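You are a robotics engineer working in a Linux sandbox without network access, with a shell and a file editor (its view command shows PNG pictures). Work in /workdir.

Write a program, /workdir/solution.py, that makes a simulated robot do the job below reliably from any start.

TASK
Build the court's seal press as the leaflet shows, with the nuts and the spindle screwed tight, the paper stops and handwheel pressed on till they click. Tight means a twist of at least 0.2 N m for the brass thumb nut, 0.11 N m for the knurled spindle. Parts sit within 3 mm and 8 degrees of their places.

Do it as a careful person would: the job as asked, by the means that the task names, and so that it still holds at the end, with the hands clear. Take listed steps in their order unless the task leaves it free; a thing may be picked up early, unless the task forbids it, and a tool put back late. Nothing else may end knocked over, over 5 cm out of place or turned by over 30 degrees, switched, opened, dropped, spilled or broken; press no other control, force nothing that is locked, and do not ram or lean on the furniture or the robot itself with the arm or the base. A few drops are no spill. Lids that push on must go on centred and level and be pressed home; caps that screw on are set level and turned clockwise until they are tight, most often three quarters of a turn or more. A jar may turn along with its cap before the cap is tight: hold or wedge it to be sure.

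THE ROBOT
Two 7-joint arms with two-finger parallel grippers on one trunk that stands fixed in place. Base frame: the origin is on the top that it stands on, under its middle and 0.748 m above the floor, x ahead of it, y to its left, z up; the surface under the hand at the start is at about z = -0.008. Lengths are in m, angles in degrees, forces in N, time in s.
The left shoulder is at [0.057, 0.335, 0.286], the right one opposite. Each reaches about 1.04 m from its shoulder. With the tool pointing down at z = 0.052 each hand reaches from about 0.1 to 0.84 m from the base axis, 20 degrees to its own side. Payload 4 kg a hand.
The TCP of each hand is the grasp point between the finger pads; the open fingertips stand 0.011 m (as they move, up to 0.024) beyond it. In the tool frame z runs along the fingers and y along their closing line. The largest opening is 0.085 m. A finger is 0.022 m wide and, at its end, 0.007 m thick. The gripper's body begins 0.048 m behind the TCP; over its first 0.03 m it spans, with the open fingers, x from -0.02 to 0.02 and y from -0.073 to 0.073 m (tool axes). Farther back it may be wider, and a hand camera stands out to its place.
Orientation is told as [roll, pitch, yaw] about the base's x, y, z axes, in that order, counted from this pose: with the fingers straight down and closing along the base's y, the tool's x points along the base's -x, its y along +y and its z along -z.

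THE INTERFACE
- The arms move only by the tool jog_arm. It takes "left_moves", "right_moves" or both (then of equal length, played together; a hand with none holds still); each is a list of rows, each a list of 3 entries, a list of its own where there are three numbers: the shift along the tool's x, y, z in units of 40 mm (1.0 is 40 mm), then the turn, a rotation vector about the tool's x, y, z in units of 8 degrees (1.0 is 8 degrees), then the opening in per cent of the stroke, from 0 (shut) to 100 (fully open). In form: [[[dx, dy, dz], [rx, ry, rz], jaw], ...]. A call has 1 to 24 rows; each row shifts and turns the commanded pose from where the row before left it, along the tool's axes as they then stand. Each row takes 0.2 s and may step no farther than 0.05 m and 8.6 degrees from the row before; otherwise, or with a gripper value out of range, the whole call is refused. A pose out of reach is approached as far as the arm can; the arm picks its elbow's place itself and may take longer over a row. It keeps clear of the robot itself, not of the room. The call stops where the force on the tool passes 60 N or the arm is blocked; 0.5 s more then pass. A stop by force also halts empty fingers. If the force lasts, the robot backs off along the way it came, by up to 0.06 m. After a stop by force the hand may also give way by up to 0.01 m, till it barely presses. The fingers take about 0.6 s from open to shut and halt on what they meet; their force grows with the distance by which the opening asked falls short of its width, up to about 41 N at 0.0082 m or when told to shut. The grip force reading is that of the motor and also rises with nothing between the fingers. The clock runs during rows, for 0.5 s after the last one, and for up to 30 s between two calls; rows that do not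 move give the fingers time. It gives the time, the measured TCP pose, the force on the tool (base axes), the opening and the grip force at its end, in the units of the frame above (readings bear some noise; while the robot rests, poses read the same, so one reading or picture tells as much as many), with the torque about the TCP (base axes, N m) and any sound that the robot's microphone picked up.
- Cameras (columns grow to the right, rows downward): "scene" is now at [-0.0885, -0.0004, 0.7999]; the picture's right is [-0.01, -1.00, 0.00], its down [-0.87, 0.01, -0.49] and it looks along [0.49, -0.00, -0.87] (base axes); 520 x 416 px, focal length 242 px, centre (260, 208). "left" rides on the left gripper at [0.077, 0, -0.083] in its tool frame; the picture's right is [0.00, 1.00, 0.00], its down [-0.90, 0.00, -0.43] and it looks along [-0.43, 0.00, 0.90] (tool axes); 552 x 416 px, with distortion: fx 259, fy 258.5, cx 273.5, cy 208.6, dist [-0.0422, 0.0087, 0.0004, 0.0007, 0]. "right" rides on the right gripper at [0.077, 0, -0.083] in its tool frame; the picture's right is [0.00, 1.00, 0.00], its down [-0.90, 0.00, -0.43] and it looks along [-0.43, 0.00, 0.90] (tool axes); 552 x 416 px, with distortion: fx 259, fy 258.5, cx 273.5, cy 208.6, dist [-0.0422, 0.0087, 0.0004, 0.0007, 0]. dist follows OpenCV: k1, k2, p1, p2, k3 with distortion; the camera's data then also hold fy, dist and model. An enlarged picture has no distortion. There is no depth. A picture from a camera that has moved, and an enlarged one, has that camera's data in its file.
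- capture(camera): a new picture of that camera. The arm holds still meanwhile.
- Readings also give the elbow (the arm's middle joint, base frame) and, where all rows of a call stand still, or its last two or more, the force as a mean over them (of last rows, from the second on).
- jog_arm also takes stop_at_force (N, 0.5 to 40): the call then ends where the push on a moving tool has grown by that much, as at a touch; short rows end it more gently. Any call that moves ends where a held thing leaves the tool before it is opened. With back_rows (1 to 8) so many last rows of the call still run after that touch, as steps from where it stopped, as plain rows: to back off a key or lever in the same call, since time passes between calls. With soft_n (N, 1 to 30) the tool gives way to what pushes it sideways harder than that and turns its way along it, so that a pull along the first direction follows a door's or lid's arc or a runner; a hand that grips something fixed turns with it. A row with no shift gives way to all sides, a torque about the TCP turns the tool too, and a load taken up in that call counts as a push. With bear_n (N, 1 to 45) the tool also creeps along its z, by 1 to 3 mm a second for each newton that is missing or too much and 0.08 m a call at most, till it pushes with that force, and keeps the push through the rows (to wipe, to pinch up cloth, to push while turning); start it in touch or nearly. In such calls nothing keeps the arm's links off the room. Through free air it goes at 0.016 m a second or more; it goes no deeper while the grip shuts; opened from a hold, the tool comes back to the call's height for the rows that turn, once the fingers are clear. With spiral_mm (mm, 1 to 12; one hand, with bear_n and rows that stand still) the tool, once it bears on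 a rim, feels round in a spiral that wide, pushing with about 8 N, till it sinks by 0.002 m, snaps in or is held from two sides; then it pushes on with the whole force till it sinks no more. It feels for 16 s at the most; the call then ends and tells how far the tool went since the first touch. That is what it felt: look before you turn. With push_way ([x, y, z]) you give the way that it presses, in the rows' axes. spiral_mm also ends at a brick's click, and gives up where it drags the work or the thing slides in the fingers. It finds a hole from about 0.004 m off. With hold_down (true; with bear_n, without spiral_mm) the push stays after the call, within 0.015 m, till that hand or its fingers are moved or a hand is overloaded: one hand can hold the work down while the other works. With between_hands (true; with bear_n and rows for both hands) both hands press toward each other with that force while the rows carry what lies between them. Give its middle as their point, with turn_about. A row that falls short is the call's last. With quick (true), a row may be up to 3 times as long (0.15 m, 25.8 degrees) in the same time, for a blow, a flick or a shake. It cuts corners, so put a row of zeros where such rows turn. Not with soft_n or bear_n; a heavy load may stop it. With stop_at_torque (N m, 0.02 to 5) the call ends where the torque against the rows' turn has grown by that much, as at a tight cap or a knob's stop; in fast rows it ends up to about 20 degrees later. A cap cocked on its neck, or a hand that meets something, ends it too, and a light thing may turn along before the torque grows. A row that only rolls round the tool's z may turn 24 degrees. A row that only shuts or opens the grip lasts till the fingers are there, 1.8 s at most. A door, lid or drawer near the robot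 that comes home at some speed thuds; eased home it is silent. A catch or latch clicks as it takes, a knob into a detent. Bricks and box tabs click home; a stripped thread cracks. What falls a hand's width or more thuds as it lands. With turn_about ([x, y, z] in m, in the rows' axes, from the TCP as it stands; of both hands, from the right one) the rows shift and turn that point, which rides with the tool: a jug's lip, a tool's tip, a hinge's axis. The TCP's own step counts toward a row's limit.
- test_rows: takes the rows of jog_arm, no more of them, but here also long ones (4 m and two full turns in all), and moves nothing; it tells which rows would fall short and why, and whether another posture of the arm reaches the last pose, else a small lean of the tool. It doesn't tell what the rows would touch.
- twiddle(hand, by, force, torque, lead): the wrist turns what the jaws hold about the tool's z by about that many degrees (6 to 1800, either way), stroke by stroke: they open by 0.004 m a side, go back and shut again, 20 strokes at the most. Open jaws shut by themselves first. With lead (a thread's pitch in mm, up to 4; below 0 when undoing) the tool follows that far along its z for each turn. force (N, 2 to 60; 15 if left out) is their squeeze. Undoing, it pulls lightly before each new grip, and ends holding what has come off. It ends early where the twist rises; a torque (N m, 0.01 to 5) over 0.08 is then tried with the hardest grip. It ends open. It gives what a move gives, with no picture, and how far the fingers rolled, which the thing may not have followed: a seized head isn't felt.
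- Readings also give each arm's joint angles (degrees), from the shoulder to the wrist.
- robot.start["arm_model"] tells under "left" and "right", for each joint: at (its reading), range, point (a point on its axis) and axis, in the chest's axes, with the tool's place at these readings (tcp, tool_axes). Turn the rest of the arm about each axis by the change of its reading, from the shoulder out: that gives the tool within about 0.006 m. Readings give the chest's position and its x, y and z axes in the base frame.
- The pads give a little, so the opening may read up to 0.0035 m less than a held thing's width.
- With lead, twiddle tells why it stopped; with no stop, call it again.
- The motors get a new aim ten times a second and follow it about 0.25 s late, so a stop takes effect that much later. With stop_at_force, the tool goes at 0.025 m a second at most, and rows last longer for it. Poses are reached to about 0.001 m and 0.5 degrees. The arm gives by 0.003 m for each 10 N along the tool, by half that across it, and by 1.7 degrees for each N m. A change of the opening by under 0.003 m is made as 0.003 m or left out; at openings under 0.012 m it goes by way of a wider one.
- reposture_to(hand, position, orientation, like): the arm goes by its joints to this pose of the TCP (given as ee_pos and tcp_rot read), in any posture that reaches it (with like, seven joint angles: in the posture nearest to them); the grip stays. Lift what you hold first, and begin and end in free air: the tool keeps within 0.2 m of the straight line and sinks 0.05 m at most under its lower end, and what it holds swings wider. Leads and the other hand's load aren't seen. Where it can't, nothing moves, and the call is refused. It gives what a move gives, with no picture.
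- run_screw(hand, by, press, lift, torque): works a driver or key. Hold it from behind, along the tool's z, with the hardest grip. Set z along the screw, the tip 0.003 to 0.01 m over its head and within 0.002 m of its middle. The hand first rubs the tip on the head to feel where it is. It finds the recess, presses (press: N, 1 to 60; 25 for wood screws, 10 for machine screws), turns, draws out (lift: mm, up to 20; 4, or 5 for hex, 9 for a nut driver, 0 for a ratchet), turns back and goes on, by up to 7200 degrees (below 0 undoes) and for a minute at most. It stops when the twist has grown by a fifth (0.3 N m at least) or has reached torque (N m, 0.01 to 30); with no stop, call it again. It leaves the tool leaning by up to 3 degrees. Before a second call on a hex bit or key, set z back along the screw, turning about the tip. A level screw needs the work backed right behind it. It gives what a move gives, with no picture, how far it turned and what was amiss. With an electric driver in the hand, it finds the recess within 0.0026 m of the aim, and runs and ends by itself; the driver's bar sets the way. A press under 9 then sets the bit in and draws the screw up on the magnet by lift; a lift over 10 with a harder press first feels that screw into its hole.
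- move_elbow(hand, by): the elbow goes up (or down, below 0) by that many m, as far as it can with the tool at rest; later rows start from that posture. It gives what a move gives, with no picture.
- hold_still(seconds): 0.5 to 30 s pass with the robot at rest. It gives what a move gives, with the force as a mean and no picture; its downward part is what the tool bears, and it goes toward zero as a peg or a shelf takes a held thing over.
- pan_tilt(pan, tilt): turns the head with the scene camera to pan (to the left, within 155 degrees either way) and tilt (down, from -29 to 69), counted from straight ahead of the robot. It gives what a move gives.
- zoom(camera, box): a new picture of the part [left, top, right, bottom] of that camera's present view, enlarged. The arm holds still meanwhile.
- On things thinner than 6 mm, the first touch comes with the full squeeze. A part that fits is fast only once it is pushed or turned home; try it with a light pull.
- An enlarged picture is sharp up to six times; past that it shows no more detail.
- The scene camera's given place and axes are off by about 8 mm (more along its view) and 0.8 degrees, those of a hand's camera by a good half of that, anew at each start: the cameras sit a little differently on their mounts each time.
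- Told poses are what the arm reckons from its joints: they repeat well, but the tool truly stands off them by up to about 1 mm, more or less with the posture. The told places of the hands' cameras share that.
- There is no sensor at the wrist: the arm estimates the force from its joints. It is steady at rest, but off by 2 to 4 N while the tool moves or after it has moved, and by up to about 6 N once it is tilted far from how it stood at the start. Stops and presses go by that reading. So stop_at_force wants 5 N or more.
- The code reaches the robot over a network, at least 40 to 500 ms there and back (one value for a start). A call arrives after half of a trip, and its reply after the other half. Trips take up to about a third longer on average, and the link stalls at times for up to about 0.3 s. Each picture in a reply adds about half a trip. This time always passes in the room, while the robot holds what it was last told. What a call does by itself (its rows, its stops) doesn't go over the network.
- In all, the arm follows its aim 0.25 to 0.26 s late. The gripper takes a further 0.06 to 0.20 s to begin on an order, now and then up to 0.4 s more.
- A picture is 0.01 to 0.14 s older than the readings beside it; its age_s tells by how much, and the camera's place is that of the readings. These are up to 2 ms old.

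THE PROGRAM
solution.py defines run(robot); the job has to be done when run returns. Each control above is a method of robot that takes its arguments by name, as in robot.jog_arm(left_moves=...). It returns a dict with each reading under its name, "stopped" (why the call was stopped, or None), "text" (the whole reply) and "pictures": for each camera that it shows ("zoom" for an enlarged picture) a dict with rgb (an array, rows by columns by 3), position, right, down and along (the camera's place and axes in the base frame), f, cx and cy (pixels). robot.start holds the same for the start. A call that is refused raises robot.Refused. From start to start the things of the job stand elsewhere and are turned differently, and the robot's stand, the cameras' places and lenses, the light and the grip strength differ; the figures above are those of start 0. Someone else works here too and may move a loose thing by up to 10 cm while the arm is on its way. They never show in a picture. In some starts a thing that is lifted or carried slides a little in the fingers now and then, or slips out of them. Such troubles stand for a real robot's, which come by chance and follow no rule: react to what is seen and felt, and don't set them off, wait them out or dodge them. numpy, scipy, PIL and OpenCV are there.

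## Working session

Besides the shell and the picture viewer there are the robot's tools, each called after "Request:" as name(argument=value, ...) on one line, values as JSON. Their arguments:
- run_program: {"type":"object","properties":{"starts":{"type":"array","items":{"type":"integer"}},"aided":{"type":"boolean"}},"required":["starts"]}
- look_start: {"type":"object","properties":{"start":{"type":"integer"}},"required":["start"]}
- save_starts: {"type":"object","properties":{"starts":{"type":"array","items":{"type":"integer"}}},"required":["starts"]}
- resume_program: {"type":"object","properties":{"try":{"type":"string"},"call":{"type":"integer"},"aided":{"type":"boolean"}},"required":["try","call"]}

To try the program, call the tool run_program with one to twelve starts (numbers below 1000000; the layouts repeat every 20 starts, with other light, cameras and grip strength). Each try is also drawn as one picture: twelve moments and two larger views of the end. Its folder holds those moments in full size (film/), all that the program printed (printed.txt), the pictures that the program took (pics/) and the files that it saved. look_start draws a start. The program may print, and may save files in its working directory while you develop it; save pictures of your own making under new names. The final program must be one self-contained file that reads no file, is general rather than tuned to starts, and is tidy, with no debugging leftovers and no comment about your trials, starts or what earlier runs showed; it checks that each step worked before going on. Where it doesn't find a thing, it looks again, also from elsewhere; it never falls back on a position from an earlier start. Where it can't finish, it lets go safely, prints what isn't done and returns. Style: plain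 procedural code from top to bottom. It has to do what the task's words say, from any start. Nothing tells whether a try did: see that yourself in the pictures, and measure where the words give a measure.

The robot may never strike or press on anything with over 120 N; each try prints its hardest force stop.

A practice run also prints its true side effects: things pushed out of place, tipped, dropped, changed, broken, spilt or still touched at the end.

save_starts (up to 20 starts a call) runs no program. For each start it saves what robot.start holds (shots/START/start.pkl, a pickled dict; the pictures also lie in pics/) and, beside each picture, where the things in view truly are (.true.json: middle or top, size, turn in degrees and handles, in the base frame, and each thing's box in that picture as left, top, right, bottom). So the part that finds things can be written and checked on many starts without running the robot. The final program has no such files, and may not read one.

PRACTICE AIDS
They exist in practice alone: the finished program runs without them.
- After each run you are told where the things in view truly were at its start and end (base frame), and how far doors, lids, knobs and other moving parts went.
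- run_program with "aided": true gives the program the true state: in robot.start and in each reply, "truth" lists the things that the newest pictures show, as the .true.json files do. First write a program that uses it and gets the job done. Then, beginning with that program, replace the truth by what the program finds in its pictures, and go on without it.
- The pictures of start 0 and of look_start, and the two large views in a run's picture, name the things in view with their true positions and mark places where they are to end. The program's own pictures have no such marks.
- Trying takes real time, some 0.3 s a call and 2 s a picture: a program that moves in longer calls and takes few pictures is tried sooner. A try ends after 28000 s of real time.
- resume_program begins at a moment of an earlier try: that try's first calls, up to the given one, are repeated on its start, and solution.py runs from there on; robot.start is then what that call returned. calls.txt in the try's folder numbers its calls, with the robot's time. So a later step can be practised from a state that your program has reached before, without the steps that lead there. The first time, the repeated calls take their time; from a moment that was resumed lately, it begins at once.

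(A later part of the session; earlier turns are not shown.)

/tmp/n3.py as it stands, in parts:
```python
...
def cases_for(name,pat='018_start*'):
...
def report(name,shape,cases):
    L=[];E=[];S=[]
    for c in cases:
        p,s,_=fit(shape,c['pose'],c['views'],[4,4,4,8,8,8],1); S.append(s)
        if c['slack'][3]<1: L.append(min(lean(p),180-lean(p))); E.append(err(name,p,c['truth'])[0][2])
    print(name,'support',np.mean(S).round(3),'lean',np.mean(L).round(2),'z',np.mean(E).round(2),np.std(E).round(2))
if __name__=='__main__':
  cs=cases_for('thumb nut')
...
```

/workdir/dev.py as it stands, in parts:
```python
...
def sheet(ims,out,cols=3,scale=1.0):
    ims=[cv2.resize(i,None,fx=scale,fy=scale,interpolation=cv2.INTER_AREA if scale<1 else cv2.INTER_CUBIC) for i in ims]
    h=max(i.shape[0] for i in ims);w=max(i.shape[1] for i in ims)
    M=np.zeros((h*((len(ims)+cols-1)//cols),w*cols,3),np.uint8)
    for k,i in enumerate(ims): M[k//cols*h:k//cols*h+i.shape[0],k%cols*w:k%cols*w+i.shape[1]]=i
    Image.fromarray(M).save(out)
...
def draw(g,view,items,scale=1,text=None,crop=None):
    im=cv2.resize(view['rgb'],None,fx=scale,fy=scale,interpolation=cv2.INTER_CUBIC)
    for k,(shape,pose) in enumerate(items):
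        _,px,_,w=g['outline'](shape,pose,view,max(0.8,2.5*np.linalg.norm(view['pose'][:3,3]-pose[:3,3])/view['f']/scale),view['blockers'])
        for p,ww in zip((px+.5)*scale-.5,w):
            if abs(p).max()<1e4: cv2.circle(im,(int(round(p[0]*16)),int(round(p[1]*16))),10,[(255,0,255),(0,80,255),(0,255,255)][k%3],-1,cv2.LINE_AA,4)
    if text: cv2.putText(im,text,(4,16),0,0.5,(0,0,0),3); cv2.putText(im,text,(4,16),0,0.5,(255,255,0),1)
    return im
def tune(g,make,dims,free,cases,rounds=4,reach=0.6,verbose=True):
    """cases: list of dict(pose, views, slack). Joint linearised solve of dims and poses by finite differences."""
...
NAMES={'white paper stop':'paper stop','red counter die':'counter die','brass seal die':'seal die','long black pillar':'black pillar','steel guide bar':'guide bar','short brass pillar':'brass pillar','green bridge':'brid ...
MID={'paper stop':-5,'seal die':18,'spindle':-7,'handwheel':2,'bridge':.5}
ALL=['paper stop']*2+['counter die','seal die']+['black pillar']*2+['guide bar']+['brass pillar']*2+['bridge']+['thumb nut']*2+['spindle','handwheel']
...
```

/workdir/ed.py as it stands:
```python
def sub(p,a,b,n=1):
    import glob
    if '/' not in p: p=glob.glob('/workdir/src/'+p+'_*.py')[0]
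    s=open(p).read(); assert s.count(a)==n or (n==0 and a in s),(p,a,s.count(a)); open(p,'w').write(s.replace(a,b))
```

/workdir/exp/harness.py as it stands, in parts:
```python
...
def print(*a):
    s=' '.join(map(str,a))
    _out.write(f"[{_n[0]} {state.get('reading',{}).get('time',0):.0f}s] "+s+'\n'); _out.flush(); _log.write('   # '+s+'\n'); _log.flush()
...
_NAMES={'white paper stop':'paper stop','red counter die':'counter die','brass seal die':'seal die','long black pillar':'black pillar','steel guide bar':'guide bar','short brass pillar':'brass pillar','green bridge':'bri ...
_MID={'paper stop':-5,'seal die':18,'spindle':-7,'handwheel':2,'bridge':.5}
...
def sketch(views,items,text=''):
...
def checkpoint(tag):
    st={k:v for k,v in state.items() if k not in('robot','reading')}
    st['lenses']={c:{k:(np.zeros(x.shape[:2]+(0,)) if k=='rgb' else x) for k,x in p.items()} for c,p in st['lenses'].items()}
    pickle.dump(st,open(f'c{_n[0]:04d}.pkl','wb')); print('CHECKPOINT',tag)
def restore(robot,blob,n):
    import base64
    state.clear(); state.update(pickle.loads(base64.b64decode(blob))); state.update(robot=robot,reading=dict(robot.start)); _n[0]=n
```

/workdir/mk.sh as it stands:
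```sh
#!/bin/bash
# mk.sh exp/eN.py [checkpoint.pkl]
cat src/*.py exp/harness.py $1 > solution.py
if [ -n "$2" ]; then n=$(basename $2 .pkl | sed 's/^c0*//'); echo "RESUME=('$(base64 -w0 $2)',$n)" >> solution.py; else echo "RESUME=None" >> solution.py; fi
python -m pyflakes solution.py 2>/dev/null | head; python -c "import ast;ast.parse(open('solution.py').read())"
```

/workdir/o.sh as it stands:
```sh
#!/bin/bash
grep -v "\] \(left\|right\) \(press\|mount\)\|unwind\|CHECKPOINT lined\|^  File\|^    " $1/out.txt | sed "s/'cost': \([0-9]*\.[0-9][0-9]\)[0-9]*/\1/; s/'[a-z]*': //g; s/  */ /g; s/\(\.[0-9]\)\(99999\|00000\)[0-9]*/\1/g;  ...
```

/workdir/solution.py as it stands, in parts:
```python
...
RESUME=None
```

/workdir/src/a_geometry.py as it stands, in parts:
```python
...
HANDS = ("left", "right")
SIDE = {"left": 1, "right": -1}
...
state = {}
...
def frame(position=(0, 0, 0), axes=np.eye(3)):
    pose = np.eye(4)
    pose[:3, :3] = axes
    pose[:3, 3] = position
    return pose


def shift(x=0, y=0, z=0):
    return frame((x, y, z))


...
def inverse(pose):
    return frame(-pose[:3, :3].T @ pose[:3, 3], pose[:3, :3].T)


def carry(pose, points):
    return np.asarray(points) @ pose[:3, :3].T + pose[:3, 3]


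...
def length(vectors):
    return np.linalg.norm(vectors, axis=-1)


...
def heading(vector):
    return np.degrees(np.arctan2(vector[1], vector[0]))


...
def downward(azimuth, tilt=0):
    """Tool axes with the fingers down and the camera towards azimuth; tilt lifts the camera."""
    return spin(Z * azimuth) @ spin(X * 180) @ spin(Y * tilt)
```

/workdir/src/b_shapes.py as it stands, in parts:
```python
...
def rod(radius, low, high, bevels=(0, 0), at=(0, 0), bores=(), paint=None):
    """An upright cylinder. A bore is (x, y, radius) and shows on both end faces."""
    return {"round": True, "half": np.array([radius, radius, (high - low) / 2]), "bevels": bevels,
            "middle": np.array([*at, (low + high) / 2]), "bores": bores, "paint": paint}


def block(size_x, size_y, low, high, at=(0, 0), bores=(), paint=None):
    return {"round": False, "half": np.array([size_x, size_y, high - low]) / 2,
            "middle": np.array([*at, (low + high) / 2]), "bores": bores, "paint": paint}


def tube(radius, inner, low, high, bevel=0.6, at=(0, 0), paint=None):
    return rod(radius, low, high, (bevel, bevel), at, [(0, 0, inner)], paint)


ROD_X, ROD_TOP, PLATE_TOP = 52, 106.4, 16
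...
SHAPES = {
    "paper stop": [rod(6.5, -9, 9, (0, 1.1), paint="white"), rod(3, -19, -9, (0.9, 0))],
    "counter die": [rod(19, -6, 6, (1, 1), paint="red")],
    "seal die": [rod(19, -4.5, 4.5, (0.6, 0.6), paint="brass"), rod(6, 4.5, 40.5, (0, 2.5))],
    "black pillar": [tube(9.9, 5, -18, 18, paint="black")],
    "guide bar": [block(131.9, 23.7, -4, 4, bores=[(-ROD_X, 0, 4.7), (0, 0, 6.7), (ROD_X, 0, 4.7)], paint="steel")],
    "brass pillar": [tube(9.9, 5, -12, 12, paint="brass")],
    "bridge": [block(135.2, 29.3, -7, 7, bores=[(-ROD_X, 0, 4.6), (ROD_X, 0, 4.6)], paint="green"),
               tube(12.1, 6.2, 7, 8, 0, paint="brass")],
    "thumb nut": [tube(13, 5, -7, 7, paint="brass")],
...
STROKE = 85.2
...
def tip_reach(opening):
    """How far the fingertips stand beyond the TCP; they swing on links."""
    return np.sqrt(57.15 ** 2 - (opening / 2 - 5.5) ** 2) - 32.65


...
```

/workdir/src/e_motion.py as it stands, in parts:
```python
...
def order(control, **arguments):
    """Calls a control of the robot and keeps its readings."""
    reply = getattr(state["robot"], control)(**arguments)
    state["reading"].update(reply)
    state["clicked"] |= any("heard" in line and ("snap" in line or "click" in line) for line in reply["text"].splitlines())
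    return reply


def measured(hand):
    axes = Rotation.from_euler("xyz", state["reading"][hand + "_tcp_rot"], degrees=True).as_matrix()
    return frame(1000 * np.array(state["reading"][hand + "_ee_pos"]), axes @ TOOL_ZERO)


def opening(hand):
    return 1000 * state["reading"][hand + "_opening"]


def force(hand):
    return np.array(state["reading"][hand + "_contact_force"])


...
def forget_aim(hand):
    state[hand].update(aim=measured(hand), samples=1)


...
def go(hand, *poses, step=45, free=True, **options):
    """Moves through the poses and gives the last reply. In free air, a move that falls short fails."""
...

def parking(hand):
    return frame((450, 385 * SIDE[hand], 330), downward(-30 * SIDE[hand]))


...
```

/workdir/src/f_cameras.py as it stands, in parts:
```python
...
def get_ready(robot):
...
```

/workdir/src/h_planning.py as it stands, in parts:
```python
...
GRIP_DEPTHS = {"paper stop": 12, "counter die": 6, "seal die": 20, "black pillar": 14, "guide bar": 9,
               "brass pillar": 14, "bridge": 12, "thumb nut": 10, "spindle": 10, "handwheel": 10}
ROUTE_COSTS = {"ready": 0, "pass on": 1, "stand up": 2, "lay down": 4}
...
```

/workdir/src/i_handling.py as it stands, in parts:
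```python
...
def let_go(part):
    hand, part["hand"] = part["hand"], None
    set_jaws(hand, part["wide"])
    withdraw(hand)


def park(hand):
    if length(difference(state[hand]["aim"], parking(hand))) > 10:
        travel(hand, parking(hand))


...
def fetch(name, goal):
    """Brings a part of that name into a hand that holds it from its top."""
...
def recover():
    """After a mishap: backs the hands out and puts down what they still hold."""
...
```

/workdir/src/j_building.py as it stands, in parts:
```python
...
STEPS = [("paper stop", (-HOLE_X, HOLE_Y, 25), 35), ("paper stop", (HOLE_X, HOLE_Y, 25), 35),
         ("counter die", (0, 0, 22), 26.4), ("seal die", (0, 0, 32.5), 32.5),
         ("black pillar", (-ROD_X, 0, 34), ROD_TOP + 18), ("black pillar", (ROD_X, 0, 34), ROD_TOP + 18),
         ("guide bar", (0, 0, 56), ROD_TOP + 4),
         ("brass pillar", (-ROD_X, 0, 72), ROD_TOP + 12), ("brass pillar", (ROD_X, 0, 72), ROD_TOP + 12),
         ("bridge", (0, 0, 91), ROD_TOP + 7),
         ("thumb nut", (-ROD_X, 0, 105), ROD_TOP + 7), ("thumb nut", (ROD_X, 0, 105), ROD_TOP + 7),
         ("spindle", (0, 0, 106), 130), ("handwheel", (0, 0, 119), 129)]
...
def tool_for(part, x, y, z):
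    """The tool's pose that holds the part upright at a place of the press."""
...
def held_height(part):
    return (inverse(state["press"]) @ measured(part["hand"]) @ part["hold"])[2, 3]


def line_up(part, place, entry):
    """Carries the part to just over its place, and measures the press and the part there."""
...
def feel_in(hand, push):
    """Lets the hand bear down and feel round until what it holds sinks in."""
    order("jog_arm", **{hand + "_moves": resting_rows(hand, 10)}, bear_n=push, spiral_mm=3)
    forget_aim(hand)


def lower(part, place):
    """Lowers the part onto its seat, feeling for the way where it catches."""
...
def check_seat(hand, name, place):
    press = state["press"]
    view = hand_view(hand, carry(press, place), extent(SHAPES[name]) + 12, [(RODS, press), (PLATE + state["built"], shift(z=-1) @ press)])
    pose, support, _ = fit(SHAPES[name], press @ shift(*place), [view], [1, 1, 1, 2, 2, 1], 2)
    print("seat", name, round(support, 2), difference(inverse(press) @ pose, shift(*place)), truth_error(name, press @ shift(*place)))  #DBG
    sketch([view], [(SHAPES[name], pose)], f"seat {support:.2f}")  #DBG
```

```bash
cd /workdir && python - <<'E'
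from ed import sub
sub('b','''"thumb nut": [tube(13, 5, -7, 7, paint="brass")],''','''"thumb nut": [tube(13.25, 5, -3.9, 7.1, paint="brass"), rod(9, -7, -3.9, (0.5, 0), bores=[(0, 0, 5)], paint="brass")],''')
sub('b','def tube(radius, inner, low, high, bevel=0.6','def tube(radius, inner, low, high, bevel=0.48')
sub('b','tube(9.9, 5, -18, 18,','tube(9.9, 5.05, -17.9, 17.9,')
sub('b','tube(9.9, 5, -12, 12,','tube(9.9, 5.05, -11.9, 11.9,')
sub('g','("black pillar", "brass pillar", "thumb nut", "guide bar")','("black pillar", "brass pillar", "guide bar")')
sub('g','"thumb nut": (0, 90),','"thumb nut": (0, 90, 180),')
E
cat > exp/e10.py <<'E'
def true_h(name,place):
    p=carry(state['press'],place)
    e=[1000*np.array(t['centre']) for t in TRUTH.get('last',[]) if _NAMES.get(t['name'])==name]
    if not e: return None
    c=min(e,key=lambda c:length(c-p)); return (carry(inverse(state['press']),c)-Z*_MID.get(name,0)).round(1)
def do(name,place,entry):
            part=fetch(name,carry(state['press'],place))
            line_up(part,place,entry)
            checkpoint('lined')
            hand=part['hand']; x,y,z=place
            if name in('paper stop','handwheel'):
                state['clicked']=False
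                go(hand,tool_for(part,x,y,entry),step=3,free=False)
                feel_in(hand,16)
                print('at',round(held_height(part),2),force(hand),state['clicked'])
            elif name in('thumb nut','spindle'):
                go(hand,tool_for(part,x,y,z),step=2,free=False,stop_at_force=6)
                h=held_height(part)
                print('touch at',round(h,2),force(hand))
                checkpoint('touch')
                tq,lead=(0.3,1.25) if name=='thumb nut' else (0.17,1.75)
                for k in range(12):
                    r=order('twiddle',hand=hand,by=120 if k==0 else 720,force=20,torque=tq,lead=lead)
                    forget_aim(hand)
                    print('at',round(held_height(part),2),force(hand),{a:b for a,b in r.items() if not a.startswith(('left','right','chest','head','text','pict','truth'))})
                    check_seat(hand,name,(x,y,held_height(part)))
                    t=true_h(name,place); print('true',t)
                    if r['fingers rolled']<(100 if k==0 else 700): break
                    if k==0:
                        go(hand,frame(carry(state['press'],(x,y,t[2]+7-GRIP_DEPTHS[name]+tip_reach(26))),downward(heading(measured(hand)[:3,0]))),step=3)
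                state[hand]['way out']=shift(z=35)@measured(hand)
            else: lower(part,place)
            let_go(part); check_seat(hand,name,place); print('true',true_h(name,place))
            state['built']=state['built']+[s|{'middle':s['middle']+place} for s in SHAPES[name]]
            state['parts']=[p for p in state['parts'] if p is not part]; state['step']+=1
def run(robot):
    try:
        if RESUME: restore(robot,*RESUME)
        else: get_ready(robot); state['step']=0
        for name,place,entry in STEPS[state['step']:]:
            checkpoint(name)
            for k in range(4):
                try:
                    recover(); do(name,place,entry); break
                except Failed as e: print('FAILED',e)
            else: return
        for h in HANDS: park(h)
    except Exception: print(traceback.format_exc())
E
./mk.sh exp/e10.py runs/018_start0/c0368.pkl
```

```text
(no output)
```

Request:
resume_program(try="018_start0", call=368, aided=true)

```text
start 0: the program ran to its end; ended at 1170 s after 87 calls; force stops 0; side effects: none; picture: runs/019_start0/film.png
truly, at the start (base frame, m): red counter die middle [0.275, 0.122, 0.008], turned 74.0 degrees; brass seal die middle [0.287, -0.15, 0.024], turned -83.0 degrees; steel guide bar middle [0.413, 0.218, 0.014], turned -83.0 degrees; green bridge middle [0.466, -0.147, 0.017], turned 101.0 degrees; long black pillar middle [0.238, 0.329, 0.02], turned 89.0 degrees; short brass pillar middle [0.413, 0.045, 0.014], turned -18.0 degrees; long black pillar middle [0.446, -0.279, 0.02], turned 117.0 degrees; short brass pillar middle [0.395, -0.206, 0.014], turned 174.0 degrees; brass thumb nut middle [0.387, 0.367, 0.002], turned 112.0 degrees; white paper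 stop middle [0.437, 0.296, 0.008], turned -84.0 degrees; brass thumb nut middle [0.351, -0.223, 0.009], turned 174.0 degrees; white paper stop middle [0.344, -0.345, -0.002], turned 77.0 degrees; knurled spindle middle [0.371, 0.174, 0.015], turned 32.0 degrees; black handwheel middle [0.369, -0.125, 0.01], turned -83.0 degrees; seal press leaflet middle [0.585, 0.047, 0.125], turned -83.0 degrees; seal press base middle [0.332, 0.017, 0.055], turned -83.0 degrees
truly, at the end (base frame, m): brass seal die middle [0.333, 0.017, 0.052], turned -77.0 degrees; steel guide bar middle [0.332, 0.016, 0.058], turned -84.0 degrees; green bridge middle [0.332, 0.017, 0.093], turned 96.0 degrees; short brass pillar middle [0.326, 0.068, 0.074], turned -12.0 degrees; long black pillar middle [0.339, -0.035, 0.036], turned 152.0 degrees; short brass pillar middle [0.338, -0.035, 0.074], turned -163.0 degrees; brass thumb nut middle [0.338, -0.035, 0.105], turned -56.0 degrees; white paper stop middle [0.362, 0.046, 0.022], turned 172.0 degrees; brass thumb nut middle [0.326, 0.068, 0.105], turned -160.0 degrees; white paper stop middle [0.368, -0.006, 0.022], turned -4.0 degrees; knurled spindle middle [0.366, 0.182, 0.015], turned 122.0 degrees; black handwheel middle [0.369, -0.125, 0.01], turned -83.0 degrees; seal press base middle [0.332, 0.016, 0.055], turned -83.0 degrees; seal press board middle [0.347, 0.018, 0.01], turned -83.0 degrees; seal press leaflet middle [0.585, 0.047, 0.125], turned -83.0 degrees
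```

```bash
cd /workdir && ./o.sh runs/019_start0 | cut -c1-260; grep twiddle runs/019_start0/log.txt | sed 's/sw=.*>>/>>/' | cut -c1-400
```

```text
[368 680s] CHECKPOINT thumb nut
[375 684s] survey 0.63 [-0.72 -0.47 -0.84 0. -0.03 -0.06]
[379 695s] inspect right thumb nut 0.39 lean 1.0 moved [-0.24 0.88 1.15] settle [0. 0. 1.2] TRUE err [-1. 0.1 0.1] tilt 0
[379 695s] grasp {0.52, 'right', 'ready', 26.5, 38.5} [-0. -0. -1. 0. 0. 21.07] tilt 0
[382 703s] last look 0.55 [0.38 -0.33 0.02 0. 0.01 -0. ]
[386 708s] hold 0.52 0.3 [-0.21 0.02 0.36 -0.01 -0.38 -0. ] o 25.5 TRUE err [-0.1 -0.3 0.7] tilt 1
[389 714s] press right 0.72 [-0.02 -0.25 0.02 0. 0. 0.01]
[390 714s] hold 0.57 0.47 [-0. -0.04 -0.01 -0.03 -0.45 -0. ] o 25.5 TRUE err [0.2 -0.5 0. ] tilt 0
[392 719s] short right [0.4 0.3 6.1 0.2 -0.1 0. ] stopped in row 5 (right hand): the force on the tool changed by as much as was asked; the commanded pose now lies on the row's line, as far along as the tool got
[392 719s] touch at 111.12 [-0.4 -0.6 0.5]
[392 719s] CHECKPOINT touch
[393 727s] at 110.62 [0.4 -1.5 -0.7] {None, 726.8, 'fingers rolled': 120.0, 2}
[394 727s] seat thumb nut 0.5 [1. 0.5 0.49 -0.26 -0.41 -0. ] TRUE err [-0.6 -0.4 -0.4] tilt 0
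[394 727s] true [-52.3 0.6 111. ]
[396 787s] at 110.12 [0.6 -0.3 -0.4] {None, 787.4, 'fingers rolled': 720.0, 5}
[397 787s] seat thumb nut 0.51 [1.45 0.69 -0.96 -0.09 -0.95 -0. ] TRUE err [-0.6 -0.4 2.1] tilt 0
[397 787s] true [-52.3 0.6 108. ]
[398 847s] at 108.33 [0.3 -1.5 0.8] {None, 847.0, 'fingers rolled': 720.0, 5}
[399 847s] seat thumb nut 0.52 [1.7 0.63 -1.53 0.02 -0.95 0. ] TRUE err [-0.6 -0.4 2.3] tilt 0
[399 847s] true [-52.3 0.6 106. ]
[400 902s] at 107.43 [-0.7 -2. -0.9] {'the twist at the wrist rose to the torque asked for', 902.3, 'fingers rolled': 581.0, 5}
[401 902s] seat thumb nut 0.45 [1.88 0.25 -2.31 -0.38 -0.94 0. ] TRUE err [-0.6 -0.4 3.4] tilt 0
[401 902s] true [-52.3 0.6 104. ]
[404 906s] seat thumb nut 0.49 [1.14 0.26 -0.5 -0.52 -0.09 -0. ] TRUE err [-0.6 -0.4 1. ] tilt 0
[404 906s] true [-52.3 0.6 104. ]
[404 906s] CHECKPOINT thumb nut
[411 911s] survey 0.63 [-0.07 -0.2 0.08 0.01 -0. 0.01]
[415 922s] inspect left thumb nut 0.08 lean 177.5 moved [9.04 0.37 -6.16] settle [0. 0. -0.23] TRUE err [-254.6 -57.2 -4.2] tilt 22
[415 922s] FAILED the thumb nut is not where it was seen
[422 927s] survey 0.63 [0.02 -0.02 -0.05 0. -0.01 0.01]
[426 943s] inspect left thumb nut 0.34 lean 22.1 moved [0.96 0.84 1.66] settle [0. 0. 1.] TRUE err [1.1 0.2 0.6] tilt 22
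[426 943s] grasp {0.52, 'left', 'ready', 26.5, 38.5} [0. 0. -1. 0. 0. 21.07] tilt 22
[429 950s] last look 0.52 [-0.24 0.99 0.01 -0. -0. 0.14]
[433 956s] hold 0.62 0.33 [0.15 -0.02 0.68 -0.02 -0.42 -0. ] o 25.2 TRUE err [-0.3 0.4 0.4] tilt 22
[436 964s] press left 0.72 [0.84 0.87 0.31 -0. 0. 0.02]
[437 964s] hold 0.53 0.23 [1. -0.03 1.53 -0.01 2.79 0. ] o 25.2 TRUE err [0.5 -0.3 1.5] tilt 2
[439 968s] short left [0.5 -0.8 7.6 -0.3 -0.1 0. ] stopped in row 4 (left hand): the force on the tool changed by as much as was asked; the commanded pose now lies on the row's line, as far along as the tool got
[439 968s] touch at 112.63 [-1.9 -1.2 1.2]
[439 968s] CHECKPOINT touch
[440 975s] at 111.81 [-1.2 -0.5 -0.1] {None, 975.4, 'fingers rolled': 120.0, 2}
[441 975s] seat thumb nut 0.57 [-0.08 -0.92 -0.3 -0.29 0.04 0. ] TRUE err [-0.3 0.2 1.1] tilt 0
[441 975s] true [52.2 0.3 110.7]
[443 1037s] at 108.26 [-2.1 0.8 1.1] {None, 1037.3, 'fingers rolled': 720.0, 6}
[444 1037s] seat thumb nut 0.55 [0.12 -0.85 0.34 -0.01 -0.32 0. ] TRUE err [0.7 0.2 0.5] tilt 0
[444 1037s] true [52.1 -0.7 107.7]
[445 1097s] at 105.26 [-0.2 1.1 1.2] {None, 1097.0, 'fingers rolled': 720.0, 6}
[446 1097s] seat thumb nut 0.55 [0.36 -0.92 0.55 0.2 -0.17 0. ] TRUE err [0.7 0.2 -0.5] tilt 0
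[446 1097s] true [52.1 -0.7 105.7]
[447 1160s] at 102.35 [-0.3 0.1 0.6] {None, 1160.4, 'fingers rolled': 690.0, 7}
[448 1160s] seat thumb nut 0.54 [-0.16 -0.87 1.37 0.17 -0.08 -0. ] TRUE err [0.7 0.2 -1.4] tilt 0
[448 1160s] true [52.1 -0.7 103.7]
[451 1164s] seat thumb nut 0.56 [-0.88 -0.61 -0.04 0.21 0.38 -0. ] TRUE err [0.7 0.2 1.3] tilt 0
[451 1164s] true [52.1 -0.7 103.7]
[451 1164s] CHECKPOINT spindle
[452 1166s] short left [-106.1 -394.4 -158. -0.5 0.1 98.4] None
[452 1166s] FAILED the left hand fell short: out of reach
[453 1167s] short left [-105.8 -392.2 -157.5 -0.5 -0.2 97.9] None
[453 1167s] FAILED the left hand fell short: out of reach
[454 1168s] short left [-106.8 -391.3 -156.7 -0.5 -0.2 97.9] None
[454 1168s] FAILED the left hand fell short: out of reach
[455 1170s] short left [-106.5 -389.2 -156.7 -0.5 -0.2 97.4] None
[455 1170s] FAILED the left hand fell short: out of reach
393 t=726.8 twiddle {'by': 120, 'force': 20, 'torque': 0.3, 'lead': 1.25} | r [325.3  67.3 133. ] [-0.7, -0.4, 111.9] F[0.4, -1.5, -0.7] M[0.19, -0.04, 0.08] o=38.5 g=0.0 >> fingers rolled: 120.0 / strokes: 2
396 t=787.4 twiddle {'by': 720, 'force': 20, 'torque': 0.3, 'lead': 1.25} | r [325.5  67.7 132.5] [-0.5, 0.1, 111.3] F[0.6, -0.3, -0.4] M[-0.07, -0.02, 0.01] o=38.1 g=0.0 >> fingers rolled: 720.0 / strokes: 5
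398 t=847.0 twiddle {'by': 720, 'force': 20, 'torque': 0.3, 'lead': 1.25} | r [325.7  67.2 130.7] [-1.1, -0.1, 111.3] F[0.3, -1.5, 0.8] M[0.23, -0.08, 0.13] o=38.5 g=0.0 >> fingers rolled: 720.0 / strokes: 5
400 t=902.3 twiddle {'by': 720, 'force': 20, 'torque': 0.3, 'lead': 1.25} | r [325.4  67.4 129.8] [-1.1, -0.3, 91.6] F[-0.7, -2.0, -0.9] M[0.29, -0.16, 0.14] o=38.5 g=0.0 >> fingers rolled: 581.0 / strokes: 5 / stopped: the twist at the wrist rose to the torque asked for
440 t=975.4 twiddle {'by': 120, 'force': 20, 'torque': 0.3, 'lead': 1.25} | l [339.1 -35.2 136.3] [2.4, 1.3, 8.0] F[-1.2, -0.5, -0.1] M[-0.03, -0.27, -0.2] o=38.5 g=0.0 >> fingers rolled: 120.0 / strokes: 2
443 t=1037.3 twiddle {'by': 720, 'force': 20, 'torque': 0.3, 'lead': 1.25} | l [338.5 -35.  132.8] [0.1, 0.2, 8.1] F[-2.1, 0.8, 1.1] M[-0.05, -0.5, -0.17] o=38.5 g=0.0 >> fingers rolled: 720.0 / strokes: 6
445 t=1097.0 twiddle {'by': 720, 'force': 20, 'torque': 0.3, 'lead': 1.25} | l [338.  -35.1 129.8] [0.2, -0.1, 7.7] F[-0.2, 1.1, 1.2] M[-0.29, -0.13, -0.22] o=38.5 g=0.2 >> fingers rolled: 720.0 / strokes: 6
447 t=1160.4 twiddle {'by': 720, 'force': 20, 'torque': 0.3, 'lead': 1.25} | l [337.8 -35.  126.9] [0.3, -0.3, -105.3] F[-0.3, 0.1, 0.6] M[-0.06, -0.33, -0.22] o=38.5 g=0.0 >> fingers rolled: 690.0 / strokes: 7
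```

```bash
cd /workdir && grep -v "^   #" runs/019_start0/log.txt | tail -17 | cut -c1-520
```

```text
439 t=967.7 jog_arm {'left_moves': 6, 'stop_at_force': 6} | l [339.  -35.5 137.2] [0.1, -2.1, 127.9] F[-1.9, -1.2, 1.2] M[0.16, -0.35, -0.13] o=25.5 g=40.7 sw=-27 q=[81, 38, 45, 97, -30, 60, 26] e=[109, 74, 616] >> stopped in row 4 (left hand): the force on the tool changed by as much as was asked; the commanded pose now lies on the row's line, as far along as the tool got
440 t=975.4 twiddle {'by': 120, 'force': 20, 'torque': 0.3, 'lead': 1.25} | l [339.1 -35.2 136.3] [2.4, 1.3, 8.0] F[-1.2, -0.5, -0.1] M[-0.03, -0.27, -0.2] o=38.5 g=0.0 sw=9 q=[43, 34, -14, 95, 10, 55, 111] e=[233, 175, 637] >> fingers rolled: 120.0 / strokes: 2
441 zoom left
442 t=977.4 jog_arm {'left_moves': 4} | l [338.5 -34.9 135.6] [0.3, 0.2, 7.8] F[-1.2, 0.6, 5.5] M[0.09, -0.04, -0.22] o=25.5 g=40.8 sw=9 q=[43, 32, -14, 98, 10, 51, 111] e=[228, 182, 642]
443 t=1037.3 twiddle {'by': 720, 'force': 20, 'torque': 0.3, 'lead': 1.25} | l [338.5 -35.  132.8] [0.1, 0.2, 8.1] F[-2.1, 0.8, 1.1] M[-0.05, -0.5, -0.17] o=38.5 g=0.0 sw=27 q=[26, 39, -42, 98, 30, 56, 93] e=[297, 223, 617] >> fingers rolled: 720.0 / strokes: 6
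444 zoom left
445 t=1097.0 twiddle {'by': 720, 'force': 20, 'torque': 0.3, 'lead': 1.25} | l [338.  -35.1 129.8] [0.2, -0.1, 7.7] F[-0.2, 1.1, 1.2] M[-0.29, -0.13, -0.22] o=38.5 g=0.2 sw=28 q=[26, 39, -43, 98, 32, 56, 92] e=[301, 223, 614] >> fingers rolled: 720.0 / strokes: 6
446 zoom left
447 t=1160.4 twiddle {'by': 720, 'force': 20, 'torque': 0.3, 'lead': 1.25} | l [337.8 -35.  126.9] [0.3, -0.3, -105.3] F[-0.3, 0.1, 0.6] M[-0.06, -0.33, -0.22] o=38.5 g=0.0 sw=79 q=[12, 70, -92, 98, 70, 89, 175] e=[448, 261, 434] >> fingers rolled: 690.0 / strokes: 7
448 zoom left
449 t=1162.0 jog_arm {'left_moves': 1} | l [337.8 -35.  126.9] [0.3, -0.3, -105.3] F[-0.3, 0.0, 0.6] M[-0.04, -0.32, -0.22] o=34.4 g=0.0 sw=79 q=[12, 70, -92, 98, 70, 89, 175] e=[448, 261, 434]
450 t=1163.8 jog_arm {'left_moves': 5} | l [338.1 -35.2 161.4] [0.3, -0.3, -105.3] F[-0.6, 1.2, 0.0] M[-0.32, -0.18, -0.26] o=34.4 g=0.1 sw=84 q=[12, 70, -98, 96, 70, 95, 175] e=[447, 259, 434]
451 zoom left
452 t=1165.8 jog_arm {'left_moves': 18} | l [343.9  -9.4 172. ] [0.4, -0.2, -111.6] F[-0.8, -0.3, 0.2] M[-0.09, -0.23, -0.19] o=34.4 g=0.1 sw=110 q=[15, 85, -119, 98, 80, 117, 175] e=[468, 238, 330] >> left hand out of reach, approached as far as the arm can: row 2 (row 2: joint 6, 7 at its end (1 is at the shoulder); short by 0.004 m and 1.0 degrees)
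453 t=1167.0 jog_arm {'left_moves': 16} | l [344.2  -7.2 172.5] [0.5, 0.0, -112.1] F[-1.1, -0.3, -0.3] M[-0.06, -0.27, -0.17] o=34.4 g=0.1 sw=110 q=[15, 85, -119, 98, 80, 118, 175] e=[469, 239, 331] >> left hand out of reach, approached as far as the arm can: row 2 (row 2: joint 6, 7 at its end (1 is at the shoulder); short by 0.035 m and 8.0 degrees)
454 t=1168.2 jog_arm {'left_moves': 16} | l [343.2  -6.3 173.3] [0.5, 0.0, -112.1] F[-1.0, -0.3, -0.2] M[-0.01, -0.22, -0.32] o=34.4 g=0.2 sw=110 q=[14, 84, -119, 99, 80, 118, 175] e=[469, 239, 332] >> left hand out of reach, approached as far as the arm can: row 2 (row 2: joint 6, 7 at its end (1 is at the shoulder); short by 0.035 m and 8.0 degrees)
455 t=1169.5 jog_arm {'left_moves': 16} | l [343.5  -4.2 173.3] [0.5, 0.0, -112.6] F[-0.2, 1.3, 1.4] M[-0.21, -0.04, -0.19] o=34.4 g=0.1 sw=110 q=[14, 84, -119, 99, 80, 118, 176] e=[469, 241, 332] >> left hand out of reach, approached as far as the arm can: row 2 (row 2: joint 6, 7 at its end (1 is at the shoulder); short by 0.035 m and 8.0 degrees)
```

```bash
cd /workdir && for d in runs/019_start0 runs/018_start{0,3,5,17}; do echo $d; grep -v "^   #" $d/log.txt | grep -B1 twiddle | grep -v "zoom\|^--" | sed "s/'force.*1.25}//; s/F\[.*o=/o=/; s/e=\[.*\]//; s/stopped in.*//" | cut -c1-250; done
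```

```text
runs/019_start0
392 t=718.7 jog_arm {'right_moves': 6, 'stop_at_force': 6} | r [325.8  67.8 133.5] [-0.1, 1.0, -128.1] o=25.5 g=40.6 sw=21 q=[35, 37, -33, 95, 24, 54, -25]  >> 
393 t=726.8 twiddle {'by': 120,  | r [325.3  67.3 133. ] [-0.7, -0.4, 111.9] o=38.5 g=0.0 sw=-4 q=[61, 33, 8, 96, -6, 51, -119]  >> fingers rolled: 120.0 / strokes: 2
395 t=728.6 jog_arm {'right_moves': 3} | r [325.6  67.7 133.4] [-0.2, -0.1, 111.9] o=25.5 g=40.8 sw=-3 q=[61, 33, 8, 95, -6, 52, -119] 
396 t=787.4 twiddle {'by': 720,  | r [325.5  67.7 132.5] [-0.5, 0.1, 111.3] o=38.1 g=0.0 sw=-12 q=[71, 34, 22, 96, -15, 52, -112]  >> fingers rolled: 720.0 / strokes: 5
398 t=847.0 twiddle {'by': 720,  | r [325.7  67.2 130.7] [-1.1, -0.1, 111.3] o=38.5 g=0.0 sw=-12 q=[71, 34, 23, 97, -16, 51, -111]  >> fingers rolled: 720.0 / strokes: 5
400 t=902.3 twiddle {'by': 720,  | r [325.4  67.4 129.8] [-1.1, -0.3, 91.6] o=38.5 g=0.0 sw=-17 q=[76, 35, 31, 97, -21, 53, -126]  >> fingers rolled: 581.0 / strokes: 5 / stopped: the twist at the wrist rose to the torque asked for
439 t=967.7 jog_arm {'left_moves': 6, 'stop_at_force': 6} | l [339.  -35.5 137.2] [0.1, -2.1, 127.9] o=25.5 g=40.7 sw=-27 q=[81, 38, 45, 97, -30, 60, 26]  >> 
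440 t=975.4 twiddle {'by': 120,  | l [339.1 -35.2 136.3] [2.4, 1.3, 8.0] o=38.5 g=0.0 sw=9 q=[43, 34, -14, 95, 10, 55, 111]  >> fingers rolled: 120.0 / strokes: 2
442 t=977.4 jog_arm {'left_moves': 4} | l [338.5 -34.9 135.6] [0.3, 0.2, 7.8] o=25.5 g=40.8 sw=9 q=[43, 32, -14, 98, 10, 51, 111] 
443 t=1037.3 twiddle {'by': 720,  | l [338.5 -35.  132.8] [0.1, 0.2, 8.1] o=38.5 g=0.0 sw=27 q=[26, 39, -42, 98, 30, 56, 93]  >> fingers rolled: 720.0 / strokes: 6
445 t=1097.0 twiddle {'by': 720,  | l [338.  -35.1 129.8] [0.2, -0.1, 7.7] o=38.5 g=0.2 sw=28 q=[26, 39, -43, 98, 32, 56, 92]  >> fingers rolled: 720.0 / strokes: 6
447 t=1160.4 twiddle {'by': 720,  | l [337.8 -35.  126.9] [0.3, -0.3, -105.3] o=38.5 g=0.0 sw=79 q=[12, 70, -92, 98, 70, 89, 175]  >> fingers rolled: 690.0 / strokes: 7
runs/018_start0
397 t=722.4 jog_arm {'right_moves': 1} | r [324.8  67.1 133.7] [0.1, 2.5, -128.1] o=25.5 g=40.6 sw=23 q=[33, 37, -36, 97, 28, 52, -28] 
398 t=745.5 twiddle {'by': 360,  | r [325.5  67.4 131.7] [-0.3, -2.4, 51.9] o=38.1 g=0.0 sw=-22 q=[81, 36, 38, 99, -27, 52, -161]  >> fingers rolled: 360.0 / strokes: 3
400 t=778.0 twiddle {'by': 360,  | r [324.8  66.6 130.2] [-0.8, -2.7, 51.9] o=38.5 g=0.0 sw=-21 q=[81, 35, 37, 99, -26, 51, -162]  >> fingers rolled: 360.0 / strokes: 3
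402 t=810.8 twiddle {'by': 360,  | r [324.9  66.8 129.9] [-1.3, -2.6, 52.0] o=38.5 g=0.1 sw=-21 q=[82, 36, 38, 99, -26, 51, -162]  >> fingers rolled: 360.0 / strokes: 3
runs/018_start3
390 t=803.0 jog_arm {'right_moves': 1} | r [274.3  78.6 136.6] [0.0, -0.7, -118.5] o=25.2 g=46.3 sw=2 q=[61, 32, -2, 97, 2, 52, -2] 
391 t=825.7 twiddle {'by': 360,  | r [274.4  78.5 135.1] [0.5, 0.4, 61.2] o=38.4 g=0.0 sw=-20 q=[86, 35, 36, 99, -25, 55, -158]  >> fingers rolled: 360.0 / strokes: 3
393 t=858.8 twiddle {'by': 360,  | r [274.6  78.4 133.6] [1.0, 0.7, 61.0] o=38.4 g=0.1 sw=-22 q=[86, 36, 38, 99, -27, 56, -156]  >> fingers rolled: 360.0 / strokes: 3
395 t=891.6 twiddle {'by': 360,  | r [274.6  78.  132.5] [1.4, 0.5, 61.2] o=38.4 g=0.0 sw=-21 q=[85, 35, 37, 99, -27, 56, -156]  >> fingers rolled: 360.0 / strokes: 3
runs/018_start5
397 t=792.3 jog_arm {'right_moves': 1} | r [308.4  53.5 138.3] [0.0, 2.5, -124.0] o=25.5 g=45.6 sw=30 q=[26, 39, -48, 100, 36, 54, -32] 
398 t=816.0 twiddle {'by': 360,  | r [308.8  53.8 137.3] [-0.3, -2.9, 56.0] o=38.5 g=0.0 sw=-21 q=[84, 33, 39, 103, -27, 50, -156]  >> fingers rolled: 360.0 / strokes: 3
400 t=848.7 twiddle {'by': 360,  | r [307.8  53.6 136.2] [-1.0, -3.0, 56.0] o=38.5 g=0.1 sw=-22 q=[85, 33, 41, 103, -27, 50, -156]  >> fingers rolled: 360.0 / strokes: 3
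402 t=881.6 twiddle {'by': 360,  | r [307.4  53.2 134.9] [-1.7, -2.9, 56.3] o=38.5 g=0.2 sw=-22 q=[86, 34, 42, 104, -27, 50, -157]  >> fingers rolled: 360.0 / strokes: 3
runs/018_start17
404 t=653.4 jog_arm {'right_moves': 1} | r [338.5 157.3 137.3] [-0.2, 0.1, -119.4] o=25.3 g=40.1 sw=63 q=[30, 63, -73, 74, 59, 83, -38] 
405 t=676.4 twiddle {'by': 360,  | r [338.4 157.4 136.7] [-0.1, -0.3, 60.8] o=38.5 g=0.2 sw=-18 q=[74, 44, 27, 77, -20, 64, -165]  >> fingers rolled: 360.0 / strokes: 3
407 t=708.2 twiddle {'by': 360,  | r [338.6 157.4 135.6] [-0.1, 0.0, 60.8] o=38.5 g=0.0 sw=-19 q=[75, 44, 28, 77, -22, 64, -164]  >> fingers rolled: 360.0 / strokes: 3
409 t=740.3 twiddle {'by': 360,  | r [338.7 157.4 134.5] [0.1, 0.3, 60.8] o=38.5 g=0.1 sw=-20 q=[76, 45, 29, 76, -22, 65, -163]  >> fingers rolled: 360.0 / strokes: 3
```

```bash
cd /workdir && cat > /tmp/n4.py <<'E'
exec(open('/tmp/n3.py').read().split("if __name__")[0])
cs=cases_for('bridge'); report('bridge',SHAPES['bridge'],cs)
for top,boss in((7,8),(5,7)):
    mk=lambda d:[block(d['L'],d['W'],-7,d['top'],bores=[(-ROD_X,0,d['hole']),(ROD_X,0,d['hole'])],paint='green'),tube(d['R'],d['bore'],d['top'],d['boss'],0,paint='brass')]
    dims=dict(L=135.2,W=29.3,top=top,boss=boss,hole=4.6,R=12.1,bore=6.2)
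    tune(G,mk,dims,list(dims),cs,rounds=4,reach=0.8); report('bridge',mk(dims),cs)
ims=[]
for c in cs[:12]:
    for v in c['views']: ims.append(draw(G,v,[(mk(dims),c['pose'])],text=c['text']))
sheet(ims[:6],'v/br.png',cols=3)
E
python /tmp/n4.py
```

```text
bridge support 0.68 lean 1.51 z -1.03 0.7
0.663 {'L': 135.1, 'W': 29.31, 'top': 5.78, 'boss': 7.98, 'hole': 4.62, 'R': 12.05, 'bore': 6.36}
0.668 {'L': 135.1, 'W': 29.34, 'top': 5.63, 'boss': 7.99, 'hole': 4.62, 'R': 12.04, 'bore': 6.4}
bridge support 0.701 lean 1.1 z -0.02 0.65
0.671 {'L': 135.12, 'W': 29.44, 'top': 5.0, 'boss': 7.63, 'hole': 4.58, 'R': 12.06, 'bore': 6.29}
0.672 {'L': 135.13, 'W': 29.45, 'top': 5.03, 'boss': 7.72, 'hole': 4.59, 'R': 12.06, 'bore': 6.33}
bridge support 0.698 lean 1.02 z 0.3 0.59
```

View /workdir/v/br.png

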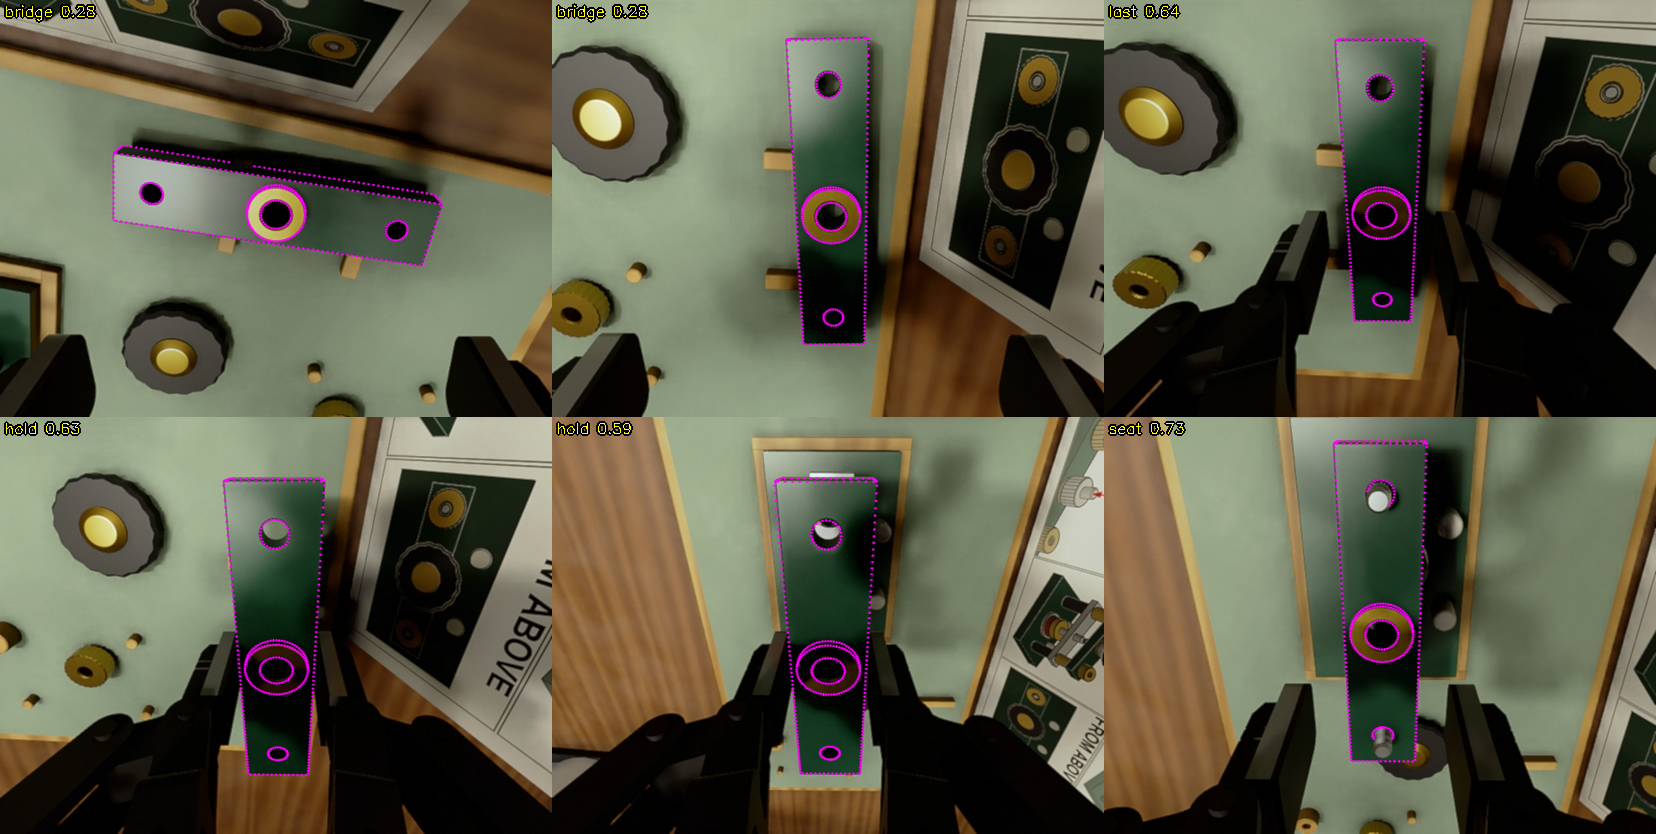

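```bash
cd /workdir && python - <<'E'
from ed import sub
sub('b','''[block(135.2, 29.3, -7, 7, bores=[(-ROD_X, 0, 4.6), (ROD_X, 0, 4.6)], paint="green"),
               tube(12.1, 6.2, 7, 8, 0, paint="brass")]''','''[block(135.1, 29.4, -6, 6, bores=[(-ROD_X, 0, 4.6), (ROD_X, 0, 4.6)], paint="green"),
               tube(12.05, 6.3, 6, 8.8, 0, paint="brass")]''')
sub('h','"bridge": 12','"bridge": 11')
sub('exp/harness.py',"'bridge':.5","'bridge':1.5"); sub('./dev.py',"'bridge':.5","'bridge':1.5")
sub('j','("bridge", (0, 0, 91), ROD_TOP + 7)','("bridge", (0, 0, 90), ROD_TOP + 6)')
sub('j',', 0, 105), ROD_TOP + 7)',', 0, 103), ROD_TOP + 7)',2)
sub('e','''def parking(hand):''','''def wind_back(hand):
    """Rolls the wrist back against the clock and lifts the elbow, with the tool otherwise at rest."""
    roll = -50 - SIDE[hand] * state["reading"][hand + "_joint angles"][6]
    order("jog_arm", **{hand + "_moves": [[[0, 0, 0], [0, 0, roll / 128], state[hand]["jaw"]]] * 16})
    order("move_elbow", hand=hand, by=0.3)
    forget_aim(hand)


def parking(hand):''')
sub('j','''    sketch([view], [(SHAPES[name], pose)], f"seat {support:.2f}")  #DBG
''','''    sketch([view], [(SHAPES[name], pose)], f"seat {support:.2f}")  #DBG
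    return pose
''')
s=open('exp/e10.py').read()
a=s.index("                for k in range(12):"); b=s.index("                state[hand]['way out']=shift(z=35)")
s=s[:a]+'''                for k in range(12):
                    r=order('twiddle',hand=hand,by=90 if k==0 else 720,force=20,torque=tq,lead=lead)
                    state[hand]['jaw']=100*opening(hand)/STROKE
                    wind_back(hand)
                    print('at',round(held_height(part),2),force(hand),r['stopped'],r['fingers rolled'])
                    seen=check_seat(hand,name,(x,y,held_height(part)))
                    t=true_h(name,place); print('true',t,'seen',carry(inverse(state['press']),seen[:3,3]))
                    if r['stopped']: break
                    go(hand,frame(seen[:3,3]+Z*(7-GRIP_DEPTHS[name]+tip_reach(26)),downward(heading(measured(hand)[:3,0]))),step=3)
'''+s[b:]
s=s.replace("        else: get_ready(robot); state['step']=0\n","        else: get_ready(robot); state['step']=0\n        state['step']=12\n")
open('exp/e11.py','w').write(s)
E
./mk.sh exp/e11.py runs/018_start0/c0368.pkl
```

```text
(no output)
```

Request:
resume_program(try="018_start0", call=368, aided=true)

```text
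start 0: the program ran to its end; ended at 1006 s after 86 calls; force stops 0; side effects: none; picture: runs/020_start0/film.png
truly, at the start (base frame, m): red counter die middle [0.275, 0.122, 0.008], turned 74.0 degrees; brass seal die middle [0.287, -0.15, 0.024], turned -83.0 degrees; steel guide bar middle [0.413, 0.218, 0.014], turned -83.0 degrees; green bridge middle [0.466, -0.147, 0.017], turned 101.0 degrees; long black pillar middle [0.238, 0.329, 0.02], turned 89.0 degrees; short brass pillar middle [0.413, 0.045, 0.014], turned -18.0 degrees; long black pillar middle [0.446, -0.279, 0.02], turned 117.0 degrees; short brass pillar middle [0.395, -0.206, 0.014], turned 174.0 degrees; brass thumb nut middle [0.387, 0.367, 0.002], turned 112.0 degrees; white paper stop middle [0.437, 0.296, 0.008], turned -84.0 degrees; brass thumb nut middle [0.351, -0.223, 0.009], turned 174.0 degrees; white paper stop middle [0.344, -0.345, -0.002], turned 77.0 degrees; knurled spindle middle [0.371, 0.174, 0.015], turned 32.0 degrees; black handwheel middle [0.369, -0.125, 0.01], turned -83.0 degrees; seal press leaflet middle [0.585, 0.047, 0.125], turned -83.0 degrees; seal press base middle [0.332, 0.017, 0.055], turned -83.0 degrees
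truly, at the end (base frame, m): red counter die middle [0.333, 0.016, 0.024], turned 40.0 degrees; brass seal die middle [0.333, 0.017, 0.052], turned -76.0 degrees; steel guide bar middle [0.333, 0.016, 0.058], turned -83.0 degrees; green bridge middle [0.332, 0.016, 0.093], turned 97.0 degrees; long black pillar middle [0.326, 0.068, 0.036], turned 64.0 degrees; short brass pillar middle [0.326, 0.068, 0.074], turned -12.0 degrees; long black pillar middle [0.339, -0.035, 0.036], turned 152.0 degrees; short brass pillar middle [0.339, -0.035, 0.074], turned -163.0 degrees; brass thumb nut middle [0.387, 0.367, 0.002], turned 111.0 degrees; white paper stop middle [0.362, 0.046, 0.022], turned 173.0 degrees; brass thumb nut middle [0.351, -0.223, 0.009], turned 174.0 degrees; white paper stop middle [0.368, -0.005, 0.022], turned -3.0 degrees; knurled spindle middle [0.332, 0.016, 0.101], turned -81.0 degrees; black handwheel middle [0.332, 0.016, 0.124], turned -76.0 degrees; seal press leaflet middle [0.585, 0.047, 0.125], turned -83.0 degrees
```

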